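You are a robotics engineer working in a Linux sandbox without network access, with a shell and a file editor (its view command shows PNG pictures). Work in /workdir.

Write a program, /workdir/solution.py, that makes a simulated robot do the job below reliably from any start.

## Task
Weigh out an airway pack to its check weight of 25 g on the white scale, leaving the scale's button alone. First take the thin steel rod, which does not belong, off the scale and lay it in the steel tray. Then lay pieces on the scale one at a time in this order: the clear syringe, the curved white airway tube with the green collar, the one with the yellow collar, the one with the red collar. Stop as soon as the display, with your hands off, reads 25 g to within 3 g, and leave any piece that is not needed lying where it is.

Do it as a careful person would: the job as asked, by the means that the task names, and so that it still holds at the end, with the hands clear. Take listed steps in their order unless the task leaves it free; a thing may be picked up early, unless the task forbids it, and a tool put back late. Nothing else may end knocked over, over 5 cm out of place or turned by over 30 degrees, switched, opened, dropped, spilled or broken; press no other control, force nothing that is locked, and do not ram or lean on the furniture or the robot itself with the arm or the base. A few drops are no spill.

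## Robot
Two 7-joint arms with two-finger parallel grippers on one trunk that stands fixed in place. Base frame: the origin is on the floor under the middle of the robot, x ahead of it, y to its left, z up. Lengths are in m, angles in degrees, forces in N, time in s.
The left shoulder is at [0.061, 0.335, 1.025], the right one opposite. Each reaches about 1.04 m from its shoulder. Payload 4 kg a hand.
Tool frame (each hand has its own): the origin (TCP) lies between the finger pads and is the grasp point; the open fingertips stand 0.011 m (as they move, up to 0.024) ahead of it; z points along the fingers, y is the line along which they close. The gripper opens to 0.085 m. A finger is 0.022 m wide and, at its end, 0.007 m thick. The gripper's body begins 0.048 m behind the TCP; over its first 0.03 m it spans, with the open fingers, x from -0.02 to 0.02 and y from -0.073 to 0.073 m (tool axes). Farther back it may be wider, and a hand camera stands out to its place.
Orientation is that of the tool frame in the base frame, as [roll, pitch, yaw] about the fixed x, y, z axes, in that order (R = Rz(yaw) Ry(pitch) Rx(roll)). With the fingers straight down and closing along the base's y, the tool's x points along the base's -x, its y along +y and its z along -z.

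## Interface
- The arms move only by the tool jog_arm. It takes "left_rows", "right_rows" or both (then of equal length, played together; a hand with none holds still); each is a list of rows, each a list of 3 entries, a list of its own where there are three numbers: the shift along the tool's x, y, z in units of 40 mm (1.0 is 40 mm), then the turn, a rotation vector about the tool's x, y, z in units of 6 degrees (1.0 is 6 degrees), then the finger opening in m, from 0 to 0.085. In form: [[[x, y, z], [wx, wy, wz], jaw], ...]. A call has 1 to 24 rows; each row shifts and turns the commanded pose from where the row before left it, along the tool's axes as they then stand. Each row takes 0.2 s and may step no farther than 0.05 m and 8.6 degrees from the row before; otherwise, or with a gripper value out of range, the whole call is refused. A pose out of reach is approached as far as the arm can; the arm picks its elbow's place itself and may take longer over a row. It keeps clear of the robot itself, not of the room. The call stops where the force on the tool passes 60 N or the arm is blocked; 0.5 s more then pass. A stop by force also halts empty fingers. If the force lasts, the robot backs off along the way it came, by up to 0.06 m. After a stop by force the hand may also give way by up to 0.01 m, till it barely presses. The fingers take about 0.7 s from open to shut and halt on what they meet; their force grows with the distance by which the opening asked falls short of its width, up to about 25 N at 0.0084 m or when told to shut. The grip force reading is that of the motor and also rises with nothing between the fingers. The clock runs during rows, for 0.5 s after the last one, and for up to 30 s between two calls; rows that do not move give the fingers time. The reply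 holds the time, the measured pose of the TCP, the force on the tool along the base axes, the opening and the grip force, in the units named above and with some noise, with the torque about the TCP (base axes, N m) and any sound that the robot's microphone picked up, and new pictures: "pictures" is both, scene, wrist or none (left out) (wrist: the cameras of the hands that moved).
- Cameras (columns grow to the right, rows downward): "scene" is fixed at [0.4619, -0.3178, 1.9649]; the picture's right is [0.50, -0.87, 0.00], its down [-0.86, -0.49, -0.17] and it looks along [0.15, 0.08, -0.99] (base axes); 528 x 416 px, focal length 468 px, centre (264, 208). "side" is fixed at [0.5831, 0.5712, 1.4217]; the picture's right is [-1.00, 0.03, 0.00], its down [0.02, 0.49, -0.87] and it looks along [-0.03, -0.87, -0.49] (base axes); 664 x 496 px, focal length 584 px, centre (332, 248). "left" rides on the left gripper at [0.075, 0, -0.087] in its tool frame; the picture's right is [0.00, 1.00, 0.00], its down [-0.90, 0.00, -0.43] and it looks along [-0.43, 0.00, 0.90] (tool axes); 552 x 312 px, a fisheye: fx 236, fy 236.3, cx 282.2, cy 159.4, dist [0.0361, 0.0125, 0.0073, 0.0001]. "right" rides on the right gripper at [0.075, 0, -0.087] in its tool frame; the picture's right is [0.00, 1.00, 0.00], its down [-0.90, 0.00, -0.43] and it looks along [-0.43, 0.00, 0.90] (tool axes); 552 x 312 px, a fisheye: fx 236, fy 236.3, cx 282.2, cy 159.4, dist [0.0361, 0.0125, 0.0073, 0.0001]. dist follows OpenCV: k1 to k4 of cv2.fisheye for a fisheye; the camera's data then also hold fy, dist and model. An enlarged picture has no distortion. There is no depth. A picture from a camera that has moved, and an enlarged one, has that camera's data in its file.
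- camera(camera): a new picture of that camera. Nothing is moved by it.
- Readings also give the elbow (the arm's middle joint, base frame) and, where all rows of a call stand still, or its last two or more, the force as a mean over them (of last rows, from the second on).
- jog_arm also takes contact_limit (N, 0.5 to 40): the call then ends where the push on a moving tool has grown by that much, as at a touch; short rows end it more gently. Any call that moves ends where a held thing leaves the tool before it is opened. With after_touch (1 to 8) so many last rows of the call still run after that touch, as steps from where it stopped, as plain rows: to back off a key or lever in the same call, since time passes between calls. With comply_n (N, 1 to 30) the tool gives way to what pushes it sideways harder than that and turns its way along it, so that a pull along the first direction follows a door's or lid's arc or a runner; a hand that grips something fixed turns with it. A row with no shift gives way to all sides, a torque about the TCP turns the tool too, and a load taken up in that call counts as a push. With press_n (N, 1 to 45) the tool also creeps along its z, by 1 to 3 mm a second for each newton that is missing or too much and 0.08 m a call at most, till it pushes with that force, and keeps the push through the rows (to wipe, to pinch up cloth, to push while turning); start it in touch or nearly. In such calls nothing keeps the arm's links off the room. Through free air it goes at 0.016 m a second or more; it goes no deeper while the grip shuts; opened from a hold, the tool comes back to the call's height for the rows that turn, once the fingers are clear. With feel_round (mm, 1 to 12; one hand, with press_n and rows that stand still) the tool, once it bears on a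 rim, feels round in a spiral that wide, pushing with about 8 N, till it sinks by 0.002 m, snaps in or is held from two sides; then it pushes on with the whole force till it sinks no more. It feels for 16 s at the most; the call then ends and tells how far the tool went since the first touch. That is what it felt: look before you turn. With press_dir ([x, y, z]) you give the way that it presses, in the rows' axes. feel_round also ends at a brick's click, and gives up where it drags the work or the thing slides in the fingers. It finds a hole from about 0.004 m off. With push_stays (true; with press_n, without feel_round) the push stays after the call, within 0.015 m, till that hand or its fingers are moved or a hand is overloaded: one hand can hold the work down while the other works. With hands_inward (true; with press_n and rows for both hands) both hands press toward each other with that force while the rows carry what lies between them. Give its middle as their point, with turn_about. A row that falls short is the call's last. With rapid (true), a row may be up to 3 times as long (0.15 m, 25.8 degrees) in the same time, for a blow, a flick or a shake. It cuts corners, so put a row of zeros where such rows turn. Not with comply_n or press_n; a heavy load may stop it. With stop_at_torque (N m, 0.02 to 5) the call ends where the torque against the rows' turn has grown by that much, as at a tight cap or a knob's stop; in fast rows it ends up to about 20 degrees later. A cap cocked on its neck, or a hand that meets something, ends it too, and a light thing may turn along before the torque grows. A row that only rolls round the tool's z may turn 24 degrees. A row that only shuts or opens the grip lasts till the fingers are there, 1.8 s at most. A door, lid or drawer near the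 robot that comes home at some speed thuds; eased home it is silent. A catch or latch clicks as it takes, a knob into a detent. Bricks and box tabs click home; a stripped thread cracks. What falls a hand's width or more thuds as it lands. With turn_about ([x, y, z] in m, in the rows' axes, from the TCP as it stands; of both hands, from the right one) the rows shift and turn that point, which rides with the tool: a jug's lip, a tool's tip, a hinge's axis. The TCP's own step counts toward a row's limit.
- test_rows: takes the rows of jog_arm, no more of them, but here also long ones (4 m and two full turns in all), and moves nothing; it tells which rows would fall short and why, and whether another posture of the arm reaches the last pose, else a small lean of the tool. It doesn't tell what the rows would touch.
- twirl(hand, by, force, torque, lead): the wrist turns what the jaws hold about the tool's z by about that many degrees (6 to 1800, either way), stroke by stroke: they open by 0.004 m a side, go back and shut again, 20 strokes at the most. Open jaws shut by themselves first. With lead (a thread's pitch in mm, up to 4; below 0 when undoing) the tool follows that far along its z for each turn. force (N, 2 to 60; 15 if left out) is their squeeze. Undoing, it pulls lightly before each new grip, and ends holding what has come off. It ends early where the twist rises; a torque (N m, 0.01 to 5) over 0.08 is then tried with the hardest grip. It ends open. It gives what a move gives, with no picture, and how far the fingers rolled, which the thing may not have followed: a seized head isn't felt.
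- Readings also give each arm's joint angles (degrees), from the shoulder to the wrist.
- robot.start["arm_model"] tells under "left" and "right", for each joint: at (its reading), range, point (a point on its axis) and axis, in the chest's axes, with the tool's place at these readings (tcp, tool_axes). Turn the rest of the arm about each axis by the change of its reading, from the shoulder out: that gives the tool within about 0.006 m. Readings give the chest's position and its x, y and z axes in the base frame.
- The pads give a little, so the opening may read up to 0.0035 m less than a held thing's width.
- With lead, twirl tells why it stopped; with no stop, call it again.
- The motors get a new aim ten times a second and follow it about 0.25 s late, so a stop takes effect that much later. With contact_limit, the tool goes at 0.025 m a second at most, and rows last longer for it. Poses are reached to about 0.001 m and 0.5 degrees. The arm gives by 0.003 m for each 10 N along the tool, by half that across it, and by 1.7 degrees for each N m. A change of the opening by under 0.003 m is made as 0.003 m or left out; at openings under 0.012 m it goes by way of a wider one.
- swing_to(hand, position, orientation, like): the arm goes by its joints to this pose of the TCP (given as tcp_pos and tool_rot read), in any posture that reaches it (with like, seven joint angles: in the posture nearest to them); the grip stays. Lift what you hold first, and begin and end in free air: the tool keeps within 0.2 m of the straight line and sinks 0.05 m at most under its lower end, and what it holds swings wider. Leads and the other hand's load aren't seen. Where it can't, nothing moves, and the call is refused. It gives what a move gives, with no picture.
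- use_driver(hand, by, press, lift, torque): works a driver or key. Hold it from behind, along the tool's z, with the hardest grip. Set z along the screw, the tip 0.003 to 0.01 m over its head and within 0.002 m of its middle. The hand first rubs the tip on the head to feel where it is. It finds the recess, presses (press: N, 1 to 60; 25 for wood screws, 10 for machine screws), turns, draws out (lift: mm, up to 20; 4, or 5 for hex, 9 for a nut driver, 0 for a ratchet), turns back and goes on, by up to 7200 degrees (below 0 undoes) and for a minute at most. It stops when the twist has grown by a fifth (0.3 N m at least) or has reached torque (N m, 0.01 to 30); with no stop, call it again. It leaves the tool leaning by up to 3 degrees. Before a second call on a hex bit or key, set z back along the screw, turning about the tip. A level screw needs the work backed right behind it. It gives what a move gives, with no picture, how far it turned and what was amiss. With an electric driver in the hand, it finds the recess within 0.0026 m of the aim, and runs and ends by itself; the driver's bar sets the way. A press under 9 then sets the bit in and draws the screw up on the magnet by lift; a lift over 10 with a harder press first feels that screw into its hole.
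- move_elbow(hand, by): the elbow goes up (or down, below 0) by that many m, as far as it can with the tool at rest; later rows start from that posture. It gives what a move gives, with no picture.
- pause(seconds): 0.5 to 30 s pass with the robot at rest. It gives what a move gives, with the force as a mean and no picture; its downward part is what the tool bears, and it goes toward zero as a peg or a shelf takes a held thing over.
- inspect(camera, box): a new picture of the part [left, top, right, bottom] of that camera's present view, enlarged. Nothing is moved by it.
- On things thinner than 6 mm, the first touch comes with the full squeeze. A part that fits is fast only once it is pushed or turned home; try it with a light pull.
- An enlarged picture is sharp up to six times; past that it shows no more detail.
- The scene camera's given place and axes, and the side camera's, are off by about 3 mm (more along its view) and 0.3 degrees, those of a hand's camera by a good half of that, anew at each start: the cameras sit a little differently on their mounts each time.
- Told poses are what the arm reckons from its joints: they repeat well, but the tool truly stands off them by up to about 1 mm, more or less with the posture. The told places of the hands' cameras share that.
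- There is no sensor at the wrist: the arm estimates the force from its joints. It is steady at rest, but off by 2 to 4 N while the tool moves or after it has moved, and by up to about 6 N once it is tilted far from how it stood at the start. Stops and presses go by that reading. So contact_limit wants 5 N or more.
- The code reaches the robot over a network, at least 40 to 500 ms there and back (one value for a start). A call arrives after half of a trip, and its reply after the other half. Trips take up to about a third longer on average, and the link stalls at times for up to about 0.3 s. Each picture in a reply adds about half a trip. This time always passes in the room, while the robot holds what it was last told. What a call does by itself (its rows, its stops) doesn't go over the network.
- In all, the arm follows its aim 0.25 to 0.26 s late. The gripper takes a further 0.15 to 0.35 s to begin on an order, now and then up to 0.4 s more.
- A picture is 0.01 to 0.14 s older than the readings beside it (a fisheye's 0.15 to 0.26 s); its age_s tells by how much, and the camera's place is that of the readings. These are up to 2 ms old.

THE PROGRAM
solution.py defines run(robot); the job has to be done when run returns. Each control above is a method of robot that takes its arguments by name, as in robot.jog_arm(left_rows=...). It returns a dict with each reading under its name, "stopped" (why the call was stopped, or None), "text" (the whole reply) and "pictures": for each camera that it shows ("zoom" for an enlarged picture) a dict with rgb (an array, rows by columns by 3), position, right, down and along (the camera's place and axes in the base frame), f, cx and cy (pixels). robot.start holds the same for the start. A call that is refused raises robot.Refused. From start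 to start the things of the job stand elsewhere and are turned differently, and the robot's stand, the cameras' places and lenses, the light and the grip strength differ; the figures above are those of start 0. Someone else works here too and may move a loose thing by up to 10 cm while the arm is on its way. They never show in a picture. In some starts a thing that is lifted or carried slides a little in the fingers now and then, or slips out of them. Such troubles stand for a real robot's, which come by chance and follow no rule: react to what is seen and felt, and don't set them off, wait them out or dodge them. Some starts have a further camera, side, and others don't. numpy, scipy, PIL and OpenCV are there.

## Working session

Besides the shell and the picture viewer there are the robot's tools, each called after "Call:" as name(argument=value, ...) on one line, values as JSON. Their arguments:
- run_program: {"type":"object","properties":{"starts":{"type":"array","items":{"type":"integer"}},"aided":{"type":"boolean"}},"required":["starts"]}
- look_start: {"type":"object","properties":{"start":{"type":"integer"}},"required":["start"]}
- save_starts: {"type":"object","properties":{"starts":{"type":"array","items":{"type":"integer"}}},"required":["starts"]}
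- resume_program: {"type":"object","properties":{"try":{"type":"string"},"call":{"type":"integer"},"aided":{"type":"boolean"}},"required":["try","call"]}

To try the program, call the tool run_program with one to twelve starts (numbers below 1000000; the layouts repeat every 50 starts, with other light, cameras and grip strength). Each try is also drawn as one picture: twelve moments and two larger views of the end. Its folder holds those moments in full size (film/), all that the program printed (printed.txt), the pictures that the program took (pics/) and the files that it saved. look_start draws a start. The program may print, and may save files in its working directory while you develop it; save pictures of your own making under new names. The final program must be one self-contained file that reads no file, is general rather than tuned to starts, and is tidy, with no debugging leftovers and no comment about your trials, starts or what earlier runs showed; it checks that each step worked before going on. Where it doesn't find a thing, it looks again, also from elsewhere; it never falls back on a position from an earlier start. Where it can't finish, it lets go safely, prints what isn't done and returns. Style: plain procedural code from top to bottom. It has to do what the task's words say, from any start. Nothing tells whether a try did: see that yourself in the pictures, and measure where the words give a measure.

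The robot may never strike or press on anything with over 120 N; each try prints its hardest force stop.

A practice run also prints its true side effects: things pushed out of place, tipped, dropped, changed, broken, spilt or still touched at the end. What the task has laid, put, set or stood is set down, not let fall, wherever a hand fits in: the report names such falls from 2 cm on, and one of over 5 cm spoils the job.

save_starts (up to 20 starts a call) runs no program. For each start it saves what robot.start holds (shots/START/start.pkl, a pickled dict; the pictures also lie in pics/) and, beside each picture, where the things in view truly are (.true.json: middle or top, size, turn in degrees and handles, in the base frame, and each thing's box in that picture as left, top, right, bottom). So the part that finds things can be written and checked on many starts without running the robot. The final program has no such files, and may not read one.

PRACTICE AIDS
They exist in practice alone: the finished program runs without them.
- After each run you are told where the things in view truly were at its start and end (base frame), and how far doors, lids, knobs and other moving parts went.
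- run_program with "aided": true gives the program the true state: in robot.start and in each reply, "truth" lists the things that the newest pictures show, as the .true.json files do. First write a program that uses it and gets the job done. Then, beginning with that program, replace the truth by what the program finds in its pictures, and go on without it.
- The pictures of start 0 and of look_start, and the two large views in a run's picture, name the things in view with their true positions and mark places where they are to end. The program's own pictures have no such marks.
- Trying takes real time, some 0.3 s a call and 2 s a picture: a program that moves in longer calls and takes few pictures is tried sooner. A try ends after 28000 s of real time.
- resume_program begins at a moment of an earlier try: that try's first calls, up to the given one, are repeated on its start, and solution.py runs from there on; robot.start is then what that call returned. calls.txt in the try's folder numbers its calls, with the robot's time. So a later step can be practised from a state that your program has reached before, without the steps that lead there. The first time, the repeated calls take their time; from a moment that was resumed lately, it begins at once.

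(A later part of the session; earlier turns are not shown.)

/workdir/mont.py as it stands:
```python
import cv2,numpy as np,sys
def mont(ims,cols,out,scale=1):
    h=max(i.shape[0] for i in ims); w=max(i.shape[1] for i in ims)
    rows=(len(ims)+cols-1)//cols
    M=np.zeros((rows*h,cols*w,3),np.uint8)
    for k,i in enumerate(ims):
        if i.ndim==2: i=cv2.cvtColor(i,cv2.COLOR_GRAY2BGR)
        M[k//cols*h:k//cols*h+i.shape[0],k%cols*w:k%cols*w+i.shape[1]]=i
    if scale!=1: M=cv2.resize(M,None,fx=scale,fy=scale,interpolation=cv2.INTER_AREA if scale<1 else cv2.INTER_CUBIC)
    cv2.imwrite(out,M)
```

Call:
run_program(starts=[0], aided=true)

```text
start 0: the program ran to its end; ended at 270 s after 196 calls; force stops 0; side effects: airway0 was dropped, not set down; picture: runs/006_start0/film.png
truly, at the start (base frame, m): skin retractor middle [0.698, -0.166, 0.907], turned 180.0 degrees; steel instrument tray middle [0.653, -0.586, 0.897], turned 15.0 degrees; medium syringe middle [0.744, 0.057, 0.893], turned 148.0 degrees; swab scale middle [0.68, -0.166, 0.894], turned -90.0 degrees; green oral airway middle [0.52, -0.339, 0.892], turned -87.0 degrees; yellow oral airway middle [0.626, 0.069, 0.892], turned -170.0 degrees; red oral airway middle [0.661, 0.136, 0.892], turned 180.0 degrees; swab scale tare button middle [0.594, -0.221, 0.904], slid to -0.0 (shut 0.0, open 0.002)
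truly, at the end (base frame, m): skin retractor middle [0.653, -0.586, 0.893], turned -175.0 degrees; steel instrument tray middle [0.653, -0.586, 0.897], turned 15.0 degrees; medium syringe middle [0.71, -0.116, 0.911], turned 180.0 degrees; swab scale middle [0.68, -0.166, 0.894], turned -90.0 degrees; green oral airway middle [-0.008, -0.188, 0.053], turned 7.0 degrees; yellow oral airway middle [0.625, 0.071, 0.892], turned -170.0 degrees; swab scale tare button middle [0.594, -0.221, 0.904], slid to -0.0 (shut 0.0, open 0.002); red oral airway middle [0.661, 0.136, 0.892], turned 180.0 degrees
truly, parts that move: swab scale tare button slides from 0 (shut) to 2 (open) mm: -0 at the start, -0 to -0 on the way, -0 at the end
.]
   view True right 229.2 [0.6141, 0.0494, 1.0005] [31.7, 42.1, -7.7, 55.3, 7.8, 68.1, -10.0] w 0.036 F [1.5, 1.7, -0.2] None
   down right 236.0 [0.6274, 0.0572, 0.9236] [31.3, 46.8, -7.5, 60.5, 8.0, 57.9, -10.2] w 0.036 F [1.9, 1.3, 2.2] stopped in row 7 (right hand): the force on the tool changed by as much as was asked; the commanded pose now lies on the row's line, as far along as the tool got
   touch at 0.0131 True off [0.0001 0.0007 0.0104]
   shut right 238.8 [0.6273, 0.056, 0.9265] [31.7, 46.6, -7.1, 60.3, 8.4, 58.3, -10.4] w 0.0 F [1.8, 0.5, 0.1] None
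   held error [0.    0.001] 0 2
   carried right 243.6 [0.7201, -0.1811, 0.9634] [8.5, 43.8, -7.2, 58.8, 3.9, 62.6, 4.8] w 0.0 F [1.4, 1.9, 0.8] None
   in hand [-0.0954  0.2369] dz -0.0369 10 tilt 2
   LOST 4, 1.9, 0.8]
right_mean force: [1.4, 1.64, 0.91]
right_wrist_torque: [-0.13, 0.41, -0.03]
right_grip_width: 0.0
right_grasp_force: 20.3
right_joint angles: [8.5, 43.8, -7.2, 58.8, 3.9, 62.6, 4.8]
right_elbow: [0.348, -0.2919, 1.3291]
right joints allow a turn about the tool's z of: [200.0, -190.0]
chest position: [0.0, 0.0002, 1.0246]
chest axes: [[1.0, 0.0, 0.0], [0.0, 1.0, 0.0], [0.0, 0.0, 1.0]]
   plan yellow right cost 1.8 [0.627 0.058 0.913] [29. 15.  0.] jaw 0.036000000000000004 skew 0 to [ 0.72  -0.18   0.931] [379.  15.   0.]
   view True right 251.1 [0.6144, 0.0503, 1.0007] [31.8, 42.2, -7.7, 55.1, 7.8, 68.2, -10.1] w 0.036 F [1.0, 0.8, 0.4] None
   down right 257.8 [0.628, 0.0576, 0.9238] [31.3, 47.0, -7.6, 60.1, 8.1, 58.2, -9.9] w 0.036 F [2.2, 1.3, 1.5] stopped in row 7 (right hand): the force on the tool changed by as much as was asked; the commanded pose now lies on the row's line, as far along as the tool got
   touch at 0.0134 True off [0.0007 0.0001 0.0106]
   shut right 260.6 [0.6277, 0.0575, 0.9261] [31.5, 46.9, -7.3, 59.8, 8.1, 58.6, -10.5] w 0.0 F [1.2, 1.9, 0.7] None
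   held error [0. 0.] 0 2
   carried right 265.4 [0.7211, -0.1793, 0.9653] [8.5, 44.1, -7.3, 58.0, 3.8, 63.2, 4.7] w 0.0 F [1.8, 0.4, 0.7] None
   in hand [-0.0957  0.2365] dz -0.0392 10 tilt 2
   LOST [1.8, 0.4, 0.7]
right_mean force: [1.76, 0.04, 0.58]
right_wrist_torque: [0.33, 0.42, 0.14]
right_grip_width: 0.0
right_grasp_force: 20.1
right_joint angles: [8.5, 44.1, -7.3, 58.0, 3.8, 63.2, 4.7]
right_elbow: [0.35, -0.292, 1.3279]
right joints allow a turn about the tool's z of: [200.0, -190.0]
chest position: [0.0, 0.0002, 1.0246]
chest axes: [[1.0, 0.0, 0.0], [0.0, 1.0, 0.0], [0.0, 0.0, 1.0]]
yellow None
```

```bash
cd /workdir; grep -v -E "^(right_|left_|chest|right j|left j)" runs/006_start0/printed.txt | cut -c1-200 | head -70
```

```text
   park left 7.9 [0.3114, 0.3692, 1.0143] [-5.5, -5.1, 3.5, 117.5, 0.2, 67.5, 9.0] w 0.0407 F [-0.9, -0.4, -0.8] None
   park right 16.1 [0.3139, -0.3668, 1.0137] [53.6, -10.8, 53.8, 118.5, 9.1, 68.1, -3.5] w 0.0405 F [2.2, 2.3, -0.4] None
   plan rod right cost 1.9 [ 0.712 -0.166  0.931] [360.  15.   0.] jaw 0.033 skew 0 to [ 0.667 -0.585  0.915] [365.  15.   0.]
   view True right 23.5 [0.6964, -0.1669, 1.0191] [36.9, 44.1, 48.7, 57.8, -32.1, 74.5, 2.5] w 0.0336 F [1.6, 0.8, 0.2] None
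   down right 32.3 [0.7119, -0.1657, 0.9281] [36.5, 49.9, 46.5, 64.4, -36.1, 63.8, 6.1] w 0.0336 F [0.7, 1.8, -0.2] stopped in row 17 (right hand): the force on the tool changed by as much as was aske
   touch at -0.0004 True off [ 0.0003  0.0003 -0.0031]
   shut right 35.2 [0.7121, -0.1658, 0.93] [36.5, 49.8, 46.5, 64.3, -36.0, 64.0, 6.0] w 0.0099 F [1.4, 2.2, -1.3] None
   held error [0. 0.] 0 0
   carried right 43.0 [0.6672, -0.584, 0.9419] [-8.5, 46.4, 38.7, 64.7, -39.6, 67.9, 52.4] w 0.0099 F [-0.3, 1.0, -0.2] None
   in hand [-0.0002 -0.0006] dz -0.0009 0 tilt 0
   set right 49.0 [0.6668, -0.5846, 0.9162] [-8.4, 47.8, 38.7, 67.5, -41.9, 64.9, 55.4] w 0.0099 F [0.9, 1.6, 0.5] stopped in row 12 (right hand): the force on the tool changed by as much as was asked
   set off [-0.0002 -0.      0.0022] True
   up right 52.7 [0.6485, -0.5863, 1.0133] [-9.4, 41.5, 40.0, 60.3, -36.9, 76.3, 50.6] w 0.0211 F [-0.5, 1.2, -0.9] None
   laid error [0. 0.] 0
   park right 57.8 [0.3141, -0.3675, 1.0142] [35.7, -7.7, 39.7, 118.3, 5.1, 67.4, 1.7] w 0.0211 F [0.7, 0.4, 0.0] None
rod True
   plan syringe left cost 2.4 [0.737 0.061 0.913] [328.  30.   0.] jaw 0.04 skew 0 to [ 0.702 -0.116  0.931] [360.  30.   0.]
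   view True left 63.5 [0.712, 0.0777, 0.9955] [11.2, 37.3, -12.6, 71.5, 1.8, 42.6, 11.5] w 0.0407 F [-0.4, -1.3, -1.6] None
   down left 72.5 [0.7369, 0.0615, 0.9101] [12.8, 45.6, -11.5, 72.5, 2.9, 32.8, 11.2] w 0.0407 F [1.5, -1.6, 0.0] stopped in row 18 (left hand): the force on the tool changed by as much as was asked; 
   touch at -0.0000 True off [-0.0001  0.0001 -0.0032]
   shut left 75.4 [0.7372, 0.0616, 0.9128] [12.8, 45.4, -11.5, 72.3, 2.9, 33.2, 11.2] w 0.0164 F [0.3, -1.2, -0.4] None
   held error [0. 0.] 0 0
   carried left 79.3 [0.7017, -0.1157, 0.9481] [47.6, 56.0, 16.0, 42.8, 7.1, 59.2, -43.7] w 0.0164 F [-0.2, -0.6, 0.0] None
   in hand [ 0.0001 -0.    ] dz -0.0003 0 tilt 0
   set left 85.8 [0.7021, -0.1164, 0.931] [47.9, 56.6, 16.2, 44.9, 7.4, 56.4, -44.6] w 0.0164 F [-0.8, -1.6, 0.5] stopped in row 16 (left hand): the force on the tool changed by as much as was asked; 
   set off [ 0.0003 -0.0007  0.0002] True
   up left 89.7 [0.6662, -0.116, 1.021] [50.3, 49.3, 16.5, 43.5, 8.1, 65.2, -43.9] w 0.028 F [1.0, -2.0, -0.7] None
   laid error [ 0. -0.] 0
   park left 96.8 [0.3106, 0.369, 1.015] [19.8, -6.7, 25.8, 118.3, 3.2, 67.5, 4.6] w 0.028 F [0.2, -0.7, -0.9] None
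syringe True
   plan green right cost 2.5 [ 0.529 -0.332  0.913] [-68.  15.   0.] jaw 0.048 skew 0 to [ 0.715 -0.205  0.931] [369.  15.   0.]
   view True right 102.0 [0.5234, -0.3168, 1.0006] [40.8, 24.2, 43.0, 92.3, -2.4, 64.0, -68.1] w 0.048 F [1.7, 1.1, -0.8] None
   down right 108.5 [0.5301, -0.3323, 0.923] [36.1, 30.2, 40.1, 99.1, -6.2, 51.7, -65.1] w 0.048 F [1.1, 1.3, 3.1] stopped in row 5 (right hand): the force on the tool changed by as much as was asked;
   touch at 0.0143 True off [ 0.0007 -0.0007  0.0098]
   shut right 111.3 [0.5294, -0.3324, 0.9264] [36.3, 29.5, 40.2, 99.4, -6.1, 51.6, -65.2] w 0.0 F [0.1, 2.6, 0.2] None
   held error [0.001 0.001] 0 2
   carried right 115.7 [0.7165, -0.2066, 0.9475] [15.2, 43.0, 9.8, 62.9, -8.1, 60.0, 3.2] w 0.0 F [0.7, 1.6, -1.1] None
   in hand [-0.199  -0.1219] dz -0.0211 -77 tilt 2
   LOST 7, 1.6, -1.1]
   plan green right cost 2.5 [ 0.53  -0.331  0.913] [-68.  15.   0.] jaw 0.048 skew 0 to [ 0.715 -0.205  0.931] [369.  15.   0.]
   view True right 124.4 [0.525, -0.3172, 1.001] [37.8, 23.4, 38.4, 92.1, -0.1, 63.8, -70.1] w 0.048 F [1.6, 1.7, -0.4] None
   down right 130.9 [0.5313, -0.3306, 0.9233] [33.9, 29.4, 36.2, 99.0, -3.4, 51.4, -68.0] w 0.048 F [1.8, 2.2, 3.1] stopped in row 5 (right hand): the force on the tool changed by as much as was asked
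   touch at 0.0147 True off [0.0009 0.     0.0101]
   shut right 134.2 [0.5308, -0.3305, 0.9268] [34.1, 29.0, 36.3, 98.9, -3.1, 51.8, -68.1] w 0.0 F [2.2, 1.6, 0.8] None
   held error [0. 0.] 0 2
   carried right 138.5 [0.7151, -0.2047, 0.9479] [14.0, 42.5, 6.5, 63.8, -5.0, 58.9, 1.5] w 0.0 F [1.1, 1.9, 0.8] None
   in hand [-0.1992 -0.1221] dz -0.0211 -77 tilt 2
   LOST 1, 1.9, 0.8]
   plan green right cost 2.5 [ 0.53  -0.331  0.913] [-68.  15.   0.] jaw 0.048 skew 0 to [ 0.715 -0.205  0.931] [369.  15.   0.]
   view True right 147.1 [0.5247, -0.3151, 1.0008] [33.8, 22.8, 32.1, 91.4, 2.6, 64.5, -73.0] w 0.048 F [0.2, 1.7, 0.0] None
   down right 156.0 [0.5299, -0.3297, 0.9082] [30.9, 29.7, 31.7, 100.3, -1.5, 48.9, -70.3] w 0.048 F [-0.1, -0.7, 4.8] None
   touch at -0.0003 False off [-0.0005  0.0009 -0.005 ]
   shut right 159.2 [0.5298, -0.3297, 0.9105] [31.0, 29.5, 31.8, 100.1, -1.4, 49.2, -70.3] w 0.0336 F [0.5, 1.1, 1.4] None
   held error [0.011 0.003] 6 2
   carried right 163.6 [0.7152, -0.2169, 0.9475] [13.3, 42.6, 5.6, 63.6, -2.4, 59.4, -5.6] w 0.0336 F [2.1, 0.8, -0.1] None
   in hand [ 0.0001 -0.0004] dz 0.0010 0 tilt 2
   set right 169.8 [0.7148, -0.2165, 0.9281] [13.3, 43.2, 5.5, 66.3, -2.5, 55.7, -5.6] w 0.0336 F [0.9, 1.8, 0.9] stopped in row 13 (right hand): the force on the tool changed by as much as was asked;
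   set off [ 0.0005 -0.0001 -0.0004] True
   up right 173.3 [0.6966, -0.2179, 1.0258] [13.5, 37.1, 5.6, 59.5, -2.0, 68.6, -5.9] w 0.0332 F [1.6, 2.5, -0.6] None
   laid error [-0.014 -0.003] 2
   park right 178.3 [0.3143, -0.3673, 1.0159] [2.1, -4.9, 9.6, 117.1, 1.1, 67.8, 7.5] w 0.0328 F [2.0, 1.5, -0.4] None
green True
   plan yellow right cost 2.0 [0.628 0.056 0.913] [29. 15.  0.] jaw 0.036000000000000004 skew 0 to [ 0.72  -0.18   0.931] [379.  15.   0.]
   view True right 184.7 [0.6159, 0.0469, 1.0014] [31.2, 42.1, -7.9, 55.1, 7.4, 68.3, -9.4] w 0.0356 F [0.6, 2.2, -0.7] None
   MOVED green view-yellow:right t 184.7 [ 0.321 -0.368 -0.192  1.   ] [-0.008 -0.188  0.122 -1.   ] by 0.375 tilt 178 [[0.3107, 0.3689, 1.015], [0.6159, 0.0469, 1.0014]]
   down right 191.5 [0.6292, 0.0558, 0.924] [31.1, 46.8, -7.5, 60.4, 8.0, 57.8, -9.6] w 0.0356 F [1.1, 1.8, 1.3] stopped in row 7 (right hand): the force on the tool changed by as much as was asked; t
   touch at 0.0136 True off [0.0009 0.0003 0.0108]
   shut right 194.4 [0.6292, 0.056, 0.926] [31.7, 47.1, -7.0, 59.2, 8.3, 59.2, -10.3] w 0.0 F [3.0, 0.7, 1.3] None
   held error [-0.001  0.001] 0 2
   carried right 199.1 [0.7228, -0.1804, 0.9637] [8.5, 44.3, -7.2, 57.8, 3.8, 63.2, 4.9] w 0.0 F [0.7, 0.9, 0.8] None
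```

View /workdir/runs/006_start0/film.png

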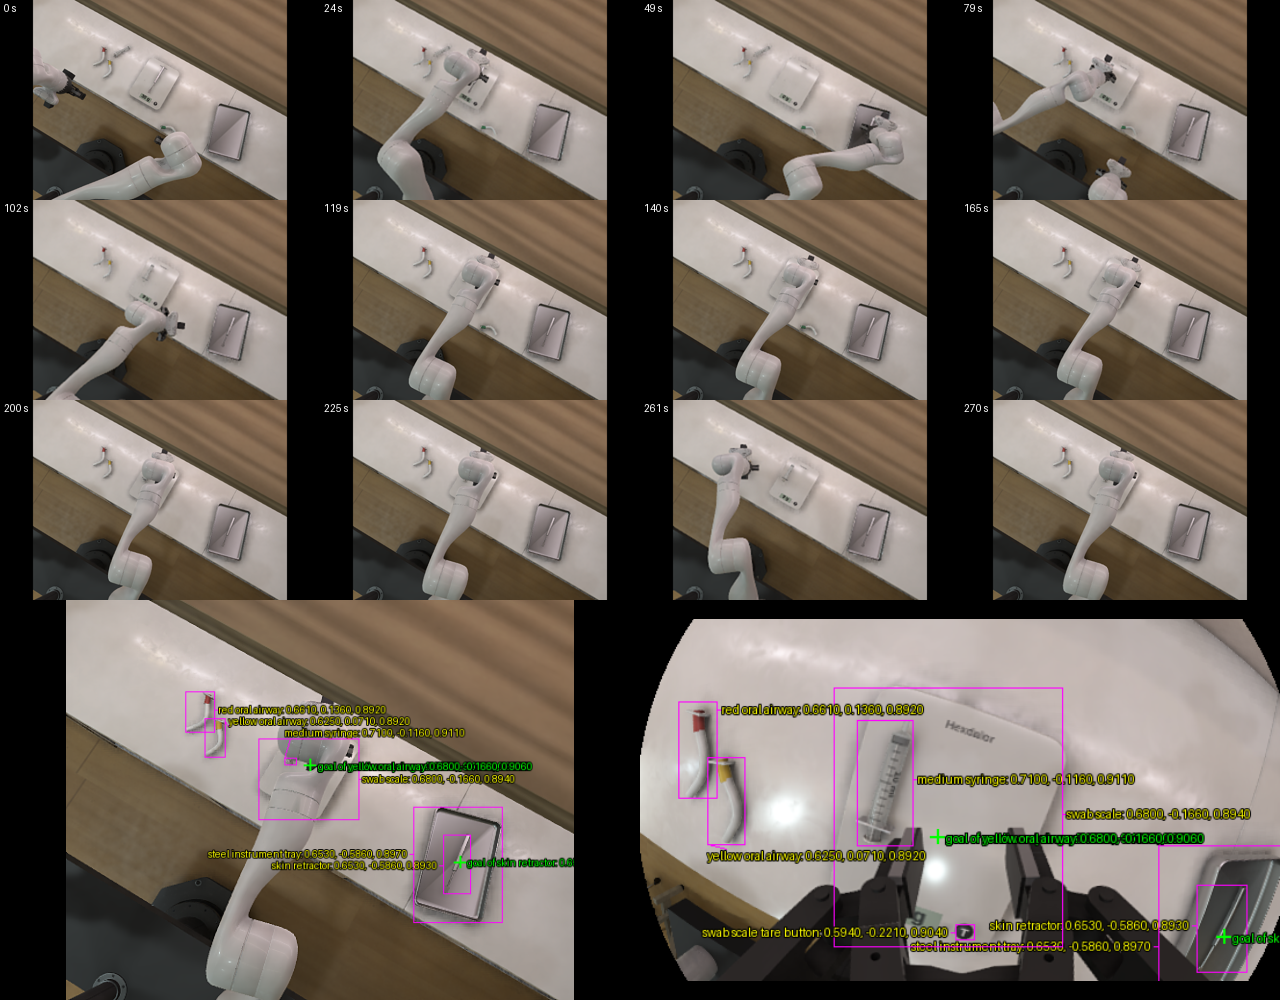

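```bash
cd /workdir && ls && cat dev.py && cat src/a_head.py src/b_shapes.py
```

```text
a1.py
a2.py
a3.py
a4.py
dev.py
mont.py
pics
runs
shots
solution.py
src
start0
t_plan.py
v
import pickle,json,glob,cv2,numpy as np
from mont import mont
def load(s):
    d=pickle.load(open(f'/workdir/shots/{s}/start.pkl','rb'))
    T={}
    for f in glob.glob(f'/workdir/shots/{s}/pics/*.true.json'):
        for t in json.load(open(f))['things']: T[t['name']]=t
    return d,T
def proj(p,P):
    d=np.asarray(P,float)-np.asarray(p['position'])
    x=d@np.asarray(p['right']);y=d@np.asarray(p['down']);z=d@np.asarray(p['along'])
    if p.get('model')=='fisheye':
        r=np.hypot(x,y)+1e-12;th=np.arctan2(r,z);k=p['dist']
        td=th*(1+k[0]*th**2+k[1]*th**4+k[2]*th**6+k[3]*th**8)
        return np.stack([p['cx']+p['f']*td*x/r,p['cy']+p['fy']*td*y/r],-1)
    z=np.maximum(z,1e-6)
    return np.stack([p['cx']+p['f']*x/z,p['cy']+p.get('fy',p['f'])*y/z],-1)
def ortho(p,c,yaw,z,hx,hy,res):
    # image up = +u (yaw direction), image left = +v
    u=np.array([np.cos(yaw),np.sin(yaw),0]);v=np.array([-u[1],u[0],0])
    a=np.arange(hx,-hx,-res);b=np.arange(hy,-hy,-res)
    P=np.array([c[0],c[1],z])+a[:,None,None]*u+b[None,:,None]*v
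    q=proj(p,P).astype(np.float32)
    return cv2.remap(p['rgb'],q[...,0]-.5,q[...,1]-.5,cv2.INTER_CUBIC)
"""Weigh out an airway pack: rod into the tray, then pieces onto the scale until it reads 25 g.

A thing's pose is [x, y, yaw, side], where side is -1 for an airway that lies on its other face.
A hand's pose is [x, y, z, heading, pitch, roll]: heading is the way its camera side points, pitch
leans the fingers that way, and roll leans them sideways. Lengths are in m, angles in radians.
"""
import cv2
import numpy as np
from scipy.spatial.transform import Rotation

CHECK_WEIGHT, TOLERANCE = 25, 3
PIECES = ("syringe", "green", "yellow", "red")
HANDS = ("left", "right")
DEG = np.pi / 180

COUNTER_HEIGHT = 0.885
TOP = {"counter": 0.0, "scale": 0.018, "tray": 0.002}
ROOM = {"scale": (-0.070, 0.110, -0.085, 0.085), "tray": (-0.112, 0.112, -0.072, 0.072)}
SLOT = {"rod": (0, 0), "syringe": (0.03, 0.052), "green": (0.04, -0.05), "yellow": (0.04, 0), "red": (-0.04, 0)}
BUTTON = (-0.086, -0.055)
DISPLAY = (-0.086, 0.0)

WRIST_TO_TCP = 0.3095
UPPER_ARM, FOREARM = 0.421, 0.3145
REACH = 0.727
TIP_GAP = 0.0015
TOUCH = 6


# ---------------------------------------------------------------- shapes

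def airway(length):
    """Shape of a curved airway tube with its collar and flange at the -x end."""
    spine = length * np.array([(-.5, -.095), (-.285, -.01), (-.11, .117), (.02, .164),
                               (.144, .164), (.267, .111), (.525, -.091)])
    x, y = spine[0]
    body = [(*a, *b, 0.0065, 0.014) for a, b in zip(spine, spine[1:])]
    body.append((x, y - 0.014, x, y + 0.014, 0.002, 0.019))
    grips = [(length * gx, length * gy, way * DEG, cost) for gx, gy, way, cost in
             [(.08, .16, 0, 0), (-.04, .138, 19, 0), (-.15, .086, 31, .2), (.2, .136, -21, .2), (.33, .06, -35, .6)]]
    return dict(body=body, grips=grips, width=0.012, axis=0.007, spine=spine)


# body: upright slabs with round ends (x0, y0, x1, y1, radius, height); grips: (x, y, direction, cost)
SHAPES = {
    "scale": dict(body=[(-0.093, v, 0.093, v, 0.017, 0.018) for v in np.linspace(-0.068, 0.068, 7)]
                  + [(u, -0.068, u, 0.068, 0.017, 0.018) for u in (-0.093, 0.093)]
                  + [(*BUTTON, *BUTTON, 0.018, 0.026)], axis=0.018),
    "tray": dict(body=[(-0.116, v, 0.116, v, 0.004, 0.024) for v in (-0.076, 0.076)]
                 + [(u, -0.076, u, 0.076, 0.004, 0.024) for u in (-0.116, 0.116)], axis=0.024),
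    "rod": dict(body=[(-0.071, 0, 0.071, 0, 0.005, 0.009)], width=0.009, axis=0.005,
                grips=[(-0.018, 0, 0, 0), (-0.032, 0, 0, .3), (0.002, 0, 0, .3)]),
    "syringe": dict(body=[(-0.045, 0, 0.046, 0, 0.008, 0.016), (0.037, -0.014, 0.037, 0.014, 0.002, 0.016)],
                    width=0.016, axis=0.008, grips=[(0, 0, 0, 0), (-0.018, 0, 0, .3), (0.014, 0, 0, .3)]),
    "green": airway(0.08),
    "yellow": airway(0.09),
    "red": airway(0.10),
}


def wrap(angle):
    return (angle + np.pi) % (2 * np.pi) - np.pi


def turned(points, angle):
    points, cos, sin = np.asarray(points, float), np.cos(angle), np.sin(angle)
    return np.stack([points[..., 0] * cos - points[..., 1] * sin, points[..., 0] * sin + points[..., 1] * cos], -1)


def placed(points, pose):
    """A thing's own points (n, 2) in the base frame, for one pose or an array of poses."""
    pose = np.asarray(pose, float)[..., None, :]
    mirror = np.stack([np.ones_like(pose[..., 3]), pose[..., 3]], -1)
    return pose[..., :2] + turned(np.asarray(points, float) * mirror, pose[..., 2])


def local(points, pose):
    return turned(np.asarray(points) - pose[:2], -pose[2])


def beads(name):
    """Points along the middle of a piece, and the piece's radius at each."""
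    rows = np.array([(*point, part[4]) for part in SHAPES[name]["body"] for point in
                     np.linspace(part[:2], part[2:4], 2 + int(np.hypot(*np.subtract(part[:2], part[2:4])) / 0.016))])
    return rows[:, :2], rows[:, 2]


def margin_in(points, target, pose):
    """How far points lie inside the part of the scale or tray where things may be laid."""
    u, v = np.moveaxis(local(points, pose), -1, 0)
    low_u, high_u, low_v, high_v = ROOM[target]
    return np.minimum(np.minimum(u - low_u, high_u - u), np.minimum(v - low_v, high_v - v))


def support(job, point):
    """What lies under a point: the scale, the tray or the bare counter."""
    for name, half in (("scale", (0.11, 0.085)), ("tray", (0.12, 0.08))):
        if name in job["poses"] and np.all(np.abs(local(point[:2], job["poses"][name])) < half):
            return name
    return "counter"


def foot(job, name, pose):
    return job["level"] + (0 if name in ROOM else TOP[support(job, pose)])


def obstacles(job, names):
    """The slabs of these things in the base frame, with the heights of their tops."""
    slabs = [np.array([[9.0, 9.0, 9.0, 9.0, 0.0, 0.0]])]
    for name in names:
        pose, body = job["poses"][name], np.array(SHAPES[name]["body"])
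        slabs.append(np.column_stack([placed(body[:, :2], pose), placed(body[:, 2:4], pose),
                                      body[:, 4], body[:, 5] + foot(job, name, pose)]))
    return np.vstack(slabs)


def gaps(points, slabs):
    """Distance, seen from above, from each point to each slab."""
    dx, dy = points[..., 0, None] - slabs[:, 0], points[..., 1, None] - slabs[:, 1]
    sx, sy = slabs[:, 2] - slabs[:, 0], slabs[:, 3] - slabs[:, 1]
    share = np.clip((dx * sx + dy * sy) / (sx * sx + sy * sy + 1e-12), 0, 1)
    return np.hypot(dx - share * sx, dy - share * sy) - slabs[:, 4]


def clearance(points, slabs):
    """Least distance from each set of points (..., n, 3) to the slabs."""
    flat = points.reshape(-1, 3)
    near = gaps(flat[::7], slabs).min(0) < 0.06
    near[0] = True
    return np.maximum(gaps(points, slabs[near]), points[..., 2, None] - slabs[near, 5]).min((-1, -2))
```

```bash
cd /workdir && cat src/e_arm.py src/f_plan.py
```

```text
# ---------------------------------------------------------------- the arms

def tool_axes(pose):
    """Rotation matrices of hand poses."""
    pose = np.asarray(pose, float)
    angles = np.stack([pose[..., 3], pose[..., 5], -pose[..., 4]], -1)
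    axes = Rotation.from_euler("ZXY", angles.reshape(-1, 3)).as_matrix() * (1, -1, -1)
    return axes.reshape(pose.shape[:-1] + (3, 3))


def in_base(points, pose):
    pose = np.asarray(pose, float)
    return pose[..., None, :3] + points @ np.swapaxes(tool_axes(pose), -1, -2)


def tip_ahead(jaw):
    """How far the fingertips stand ahead of the TCP; they swing forward as they close."""
    return np.sqrt(0.0571 ** 2 - (jaw / 2 - 0.0049) ** 2) - 0.0324


def finger_points(jaw):
    """Points on one finger, from its tip back to its knuckle, in the tool frame."""
    sections = [(0, 0.011, 0, 0.007), (0.007, 0.011, 0, 0.0135), (0.02, 0.011, 0, 0.0135), (0.038, 0.019, 0, 0.032)]
    return np.array([(x, jaw / 2 + y, tip_ahead(jaw) - back) for back, half, *sides in sections
                     for x in (-half, 0, half) for y in sides])


def hand_points(jaw):
    half = np.vstack([finger_points(jaw), [(-0.014, 0.069, -0.07), (0.014, 0.069, -0.07), (-0.054, 0.018, -0.08),
                                           (-0.054, 0.018, -0.13), (0.098, 0.015, -0.1), (-0.046, 0.02, -0.19)]])
    return np.vstack([half, half * (1, -1, 1)])


def lowest(pose, jaw):
    return in_base(hand_points(jaw), pose)[..., 2].min(-1)


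def shoulder(job, hand):
    return np.add(job["robot"].start["chest position"], job["robot"].start["arm_model"][hand]["point"][1])


def outward(job, hand, point):
    offset = np.asarray(point)[..., :2] - shoulder(job, hand)[:2]
    return np.arctan2(offset[..., 1], offset[..., 0])


def strain(job, hand, pose):
    """A cost for how awkward hand poses are for the arm; infinite where it cannot take them."""
    ahead = tool_axes(pose)[..., 2]
    arm = pose[..., :3] - WRIST_TO_TCP * ahead - shoulder(job, hand)
    span = np.linalg.norm(arm, axis=-1)
    bend = np.arccos(np.clip((span ** 2 + FOREARM ** 2 - UPPER_ARM ** 2) / (2 * span * FOREARM), -1, 1))
    slope, way = np.arcsin(arm[..., 2] / span) - bend, np.arctan2(arm[..., 1], arm[..., 0])
    forearm = np.stack([np.cos(slope) * np.cos(way), np.cos(slope) * np.sin(way), np.sin(slope)], -1)
    wrist = np.arccos(np.clip((forearm * ahead).sum(-1), -1, 1))
    twist = np.abs(wrap(pose[..., 3] - outward(job, hand, pose)))
    cost = (np.maximum(span - 0.69, 0) / 0.035) ** 2 + np.maximum(1 - wrist / (20 * DEG), 0) ** 2 + (twist / 2) ** 2
    return np.where((span < REACH) & (span > 0.3) & (twist < 125 * DEG) & (wrist < 105 * DEG), cost, np.inf)


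def hand_pose(job, hand):
    """The measured pose, with the heading counted on from the last one that was asked for."""
    axes = Rotation.from_euler("xyz", job["now"][hand + "_tool_rot"], degrees=True).as_matrix() * (1, -1, -1)
    heading, roll, pitch = Rotation.from_matrix(axes).as_euler("ZXY")
    heading = job["heading"][hand] + wrap(heading - job["heading"][hand])
    return np.array([*job["now"][hand + "_tcp_pos"], heading, -pitch, roll])


def raised(pose, up, back=0.0):
    """A hand pose moved straight up, and back along its fingers."""
    pose = np.array(pose, float)
    pose[..., :3] += np.array([0, 0, up]) - back * tool_axes(pose)[..., 2]
    return pose


def rows_through(job, hand, poses, jaw, step, turn):
    """Rows that lead through these poses, and the heading that each row ends with."""
    path = [hand_pose(job, hand)]
    for pose in poses:
        pose, way = np.array(pose, float), outward(job, hand, pose)
        pose[3] = way + wrap(pose[3] - way)
        change = pose - path[-1]
        count = max(np.linalg.norm(change[:3]) / step, np.linalg.norm(change[3:]) / turn, 1)
        path.extend(np.linspace(path[-1], pose, int(np.ceil(count)) + 1)[1:])
    rows = []
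    for here, there in zip(path, path[1:]):
        axes = tool_axes(here)
        spin = Rotation.from_matrix(axes.T @ tool_axes(there)).as_rotvec()
        rows.append([(axes.T @ (there - here)[:3] / 0.04).tolist(), (spin / (6 * DEG)).tolist(), float(jaw)])
    return rows, [pose[3] for pose in path[1:]]


def in_reach(job, hand, poses):
    for step, turn in ((0.15, 25 * DEG), (1.0, 90 * DEG)):
        rows, _ = rows_through(job, hand, poses, job["jaw"][hand], step, turn)
        if len(rows) <= 24:
            return "every row is in reach" in job["robot"].test_rows(**{hand + "_rows": rows})["text"]
    return False


def move(job, hand, poses, jaw=None, step=0.03, **options):
    """Take a hand through these poses and let it settle; False if it was stopped on the way."""
    jaw = job["jaw"][hand] = job["jaw"][hand] if jaw is None else jaw
    rows, headings = rows_through(job, hand, poses, jaw, step, 6.5 * DEG)
    rows += [[[0, 0, 0], [0, 0, 0], float(jaw)]] * 2
    headings += [hand_pose(job, hand)[3] if not headings else headings[-1]] * 2
    for first in range(0, len(rows), 24):
        job["now"] = job["robot"].jog_arm(**{hand + "_rows": rows[first:first + 24]}, **options)
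        job["heading"][hand] = np.mean(headings[first:first + 24])
        if job["now"]["stopped"]:
            return False
    return True


def arrived(job, hand, pose):
    here = hand_pose(job, hand)
    return np.linalg.norm(here[:3] - pose[:3]) < 0.006 and np.abs(wrap(here[3:] - pose[3:])).max() < 3 * DEG


def rest_pose(job, hand):
    x, y, _ = shoulder(job, hand)
    return np.array([x + 0.25, y * 1.1, job["level"] + 0.13, 0, 0, 0])


def route(job, hand, pose):
    """Way of an empty hand to a pose: above all the things, and below the wall cabinet."""
    here = hand_pose(job, hand)
    if np.linalg.norm(here[:2] - pose[:2]) < 0.02 and abs(wrap(here[3] - pose[3])) < 20 * DEG:
        return [pose]
    ends = []
    for end in (here, pose):
        height = lowest(end, job["jaw"][hand]) - job["level"]
        ends.append(raised(end, np.clip(height, 0.06, 0.14) - height))
    return ends + [pose]


def park(job, hand):
    rest = rest_pose(job, hand)
    if not arrived(job, hand, rest):
        move(job, hand, route(job, hand, rest))


def travel(job, hand, pose, jaw=None):
    """Take an empty hand to a pose, with the other one out of its way."""
    park(job, HANDS[hand == "left"])
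    move(job, hand, route(job, hand, pose), jaw)
    if not arrived(job, hand, pose):
        move(job, hand, [pose])
    return arrived(job, hand, pose)


# ---------------------------------------------------------------- planning

def wall_cost(job, points):
    """Things stand in front of the wall, so it is best to go no farther back than they do."""
    scale = job["poses"]["scale"]
    slabs = obstacles(job, job["poses"])[1:]
    known = (np.maximum(local(slabs[:, :2], scale), local(slabs[:, 2:4], scale))[:, 0] + slabs[:, 4]).max()
    return (np.maximum(local(points[..., :2], scale)[..., 0].max(-1) - known, 0) / 0.025) ** 2


def crowding(room, wanted):
    return np.where(room > 0.001, 4 * np.maximum(1 - room / wanted, 0) ** 2, np.inf)


def grasps(job, hand, name, pitch):
    """The best ways for a hand at this pitch to take a piece.

    The jaws may be set askew to a piece that cannot be reached squarely: closing turns it into line.
    Each way is (cost, hand pose, opening, the piece's pose once it is gripped).
    """
    shape, pose = SHAPES[name], job["poses"][name]
    grid = np.meshgrid(range(len(shape["grips"])), (0, np.pi), np.arange(-50, 51, 10) * DEG, np.array((-8, 0, 8)) * DEG)
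    index, flip, skew, roll = (axis.ravel() for axis in grid)
    grips = np.array(shape["grips"])[index]
    point = placed(grips[:, :2], pose)
    heading = pose[2] + pose[3] * grips[:, 2] + flip + skew
    hands = np.column_stack([point, 0 * roll, heading, pitch + 0 * roll, roll])
    hands[:, 2] = foot(job, name, pose) + TIP_GAP - lowest(hands, shape["width"])
    ahead = tool_axes(hands)[:, :, 2]
    depth = (hands[:, 2] - foot(job, name, pose) - shape["axis"]) / -ahead[:, 2]
    hands[:, :2] += turned((0.007 * np.sin(pitch), 0), heading) - ahead[:, :2] * depth[:, None]
    cost = (grips[:, 3] + np.abs(skew) / (9 * DEG) + np.abs(roll) / (8 * DEG) * (0.012 / shape["width"]) ** 2
            + ((pitch - 15 * DEG) / (28 * DEG)) ** 2 + strain(job, hand, raised(hands, 0.04)))
    best = [i for i in np.argsort(cost)[:30] if np.isfinite(cost[i])]
    if not best:
        return []
    hands, cost, point, skew = hands[best], cost[best], point[best], skew[best]
    held = np.column_stack([point + turned(pose[:2] - point, skew), pose[2] + skew, pose[3] + 0 * skew])
    slabs = obstacles(job, job["poses"])
    others = obstacles(job, [other for other in job["poses"] if other not in (name, support(job, pose))])
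    spots, radii = beads(name)
    swing = (gaps(placed(spots, held), others).min(-1) - radii).min(-1)
    cost = cost + 3 * ((swing < 0.003) & (np.abs(skew) > 1e-3))
    if support(job, pose) == "scale":
        slabs = slabs[slabs[:, 5] > job["level"] + TOP["scale"] + 0.001]
        slabs = np.vstack([obstacles(job, []), slabs])
    openings = shape["width"] + np.array((0.01, 0.016, 0.024, 0.036, 0.05))
    extra = np.array([crowding(clearance(in_base(hand_points(jaw), hands), slabs), 0.01) + 10 * jaw
                      + 150 * jaw * np.abs(np.sin(hands[:, 5])) for jaw in openings])
    cost = cost + extra.min(0) + wall_cost(job, in_base(hand_points(0.04), hands))
    return [(cost[i], hands[i], openings[extra[:, i].argmin()], held[i])
            for i in np.argsort(cost)[:4] if np.isfinite(cost[i])]


def free_places(job, name, target, side):
    """Poses in which a piece lies wholly on the target and clear of the rest, with a cost for each."""
    frame = job["poses"][target]
    u, v, yaw = (axis.ravel() for axis in np.meshgrid(np.arange(-0.09, 0.091, 0.01), np.arange(-0.06, 0.061, 0.01),
                                                      np.arange(0, 360, 10) * DEG))
    poses = np.column_stack([placed(np.column_stack([u, v]), frame), frame[2] + yaw, side + 0 * yaw])
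    spots, radii = beads(name)
    points = placed(spots, poses)
    margin = (margin_in(points, target, frame) - radii).min(-1)
    cost = crowding(margin - 0.004, 0.012) + np.hypot(u - SLOT[name][0], v - SLOT[name][1]) / 0.035 + np.sin(yaw) ** 2
    keep = np.isfinite(cost)
    others = obstacles(job, [other for other in job["poses"] if other != name and other not in ROOM])
    cost = cost[keep] + crowding((gaps(points[keep], others).min(-1) - radii).min(-1) - 0.002, 0.012)
    return poses[keep], cost


def best_place(job, hand, name, target, places, grasp, held, rise):
    """Where to lay a piece that is held like this: (cost, hand pose, the piece's pose), or None."""
    poses, cost = places
    turn = poses[:, 2] - held[2]
    hands = np.tile(grasp, (len(poses), 1))
    hands[:, :2] = poses[:, :2] + turned(grasp[:2] - held[:2], turn)
    hands[:, 2] += rise
    hands[:, 3] += turn
    cost = cost + strain(job, hand, raised(hands, 0.035))
    best = [i for i in np.argsort(cost)[:200] if np.isfinite(cost[i])]
    if not best:
        return None
    slabs = obstacles(job, [other for other in job["poses"] if other != name])
    slabs = np.vstack([slabs[:1], slabs[slabs[:, 5] > job["level"] + TOP[target] + 0.001]])
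    points = in_base(hand_points(SHAPES[name]["width"] + 0.012), hands[best])
    total = cost[best] + crowding(clearance(points, slabs) - 0.002, 0.008) + wall_cost(job, points)
    pick = best[total.argmin()]
    return (total.min(), hands[pick], poses[pick]) if np.isfinite(total.min()) else None


def plans(job, name, target):
    """Ways to bring a piece to its target, the best first; the way a hand is lined up for is preferred."""
    pose = job["poses"][name]
    places = free_places(job, name, target, pose[3])
    rise = job["level"] + TOP[target] - foot(job, name, pose)
    options = []
    for hand in HANDS:
        here = hand_pose(job, hand)
        for pitch in np.arange(0, 51, 5) * DEG:
            for cost, grasp, jaw, held in grasps(job, hand, name, pitch):
                change = np.linalg.norm(wrap(grasp[3:] - here[3:])) * 3 + np.linalg.norm(grasp[:2] - here[:2]) * 3
                options.append((cost + min(change, 1.5), hand, grasp, jaw, held))
    found = []
    for cost, hand, grasp, jaw, held in sorted(options, key=lambda option: option[0]):
        if len(found) >= 6 and cost > min(plan["cost"] for plan in found) - 0.5:
            break
        place = best_place(job, hand, name, target, places, grasp, held, rise)
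        if place:
            found.append(dict(cost=cost + place[0], hand=hand, grasp=grasp, jaw=jaw, held=held, rise=rise,
                              release=place[1], laid=place[2]))
    return sorted(found, key=lambda plan: plan["cost"])


def carry_path(job, name, start, held, end):
    """Poses from start to over the end that keep the piece and the fingers just above what they pass."""
    end = np.array(end)
    end[3] = start[3] + wrap(end[3] - outward_mean(start, end)) - wrap(start[3] - outward_mean(start, end))
    count = int(max(np.linalg.norm(end[:2] - start[:2]) / 0.02, abs(end[3] - start[3]) / (6 * DEG))) + 2
    path = np.linspace(start, end, count)
    turn = path[:, 3] - start[3]
    poses = np.column_stack([path[:, :2] + turned(held[:2] - start[:2], turn), held[2] + turn, held[3] + 0 * turn])
    hand = in_base(hand_points(SHAPES[name]["width"]), path)
    bottom = hand[..., 2].min(-1)
    piece = placed(beads(name)[0], poses)
    points = np.concatenate([hand[..., :2], piece], 1)
    above = np.concatenate([hand[..., 2] - bottom[:, None], 0 * piece[..., 0]], 1)
    slabs = obstacles(job, [other for other in job["poses"] if other != name])
    under = np.where(gaps(points, slabs) < 0.025, slabs[:, 5], job["level"]).max(-1)
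    needed = np.maximum((under - above).max(-1) + 0.018, job["level"] + 0.03)
    needed = np.array([needed[max(i - 1, 0):i + 2].max() for i in range(count)])
    path[:, 2] += needed - bottom
    return list(path)


def outward_mean(start, end):
    return np.arctan2(start[1] + end[1], start[0] + end[0]) * 0.5
```

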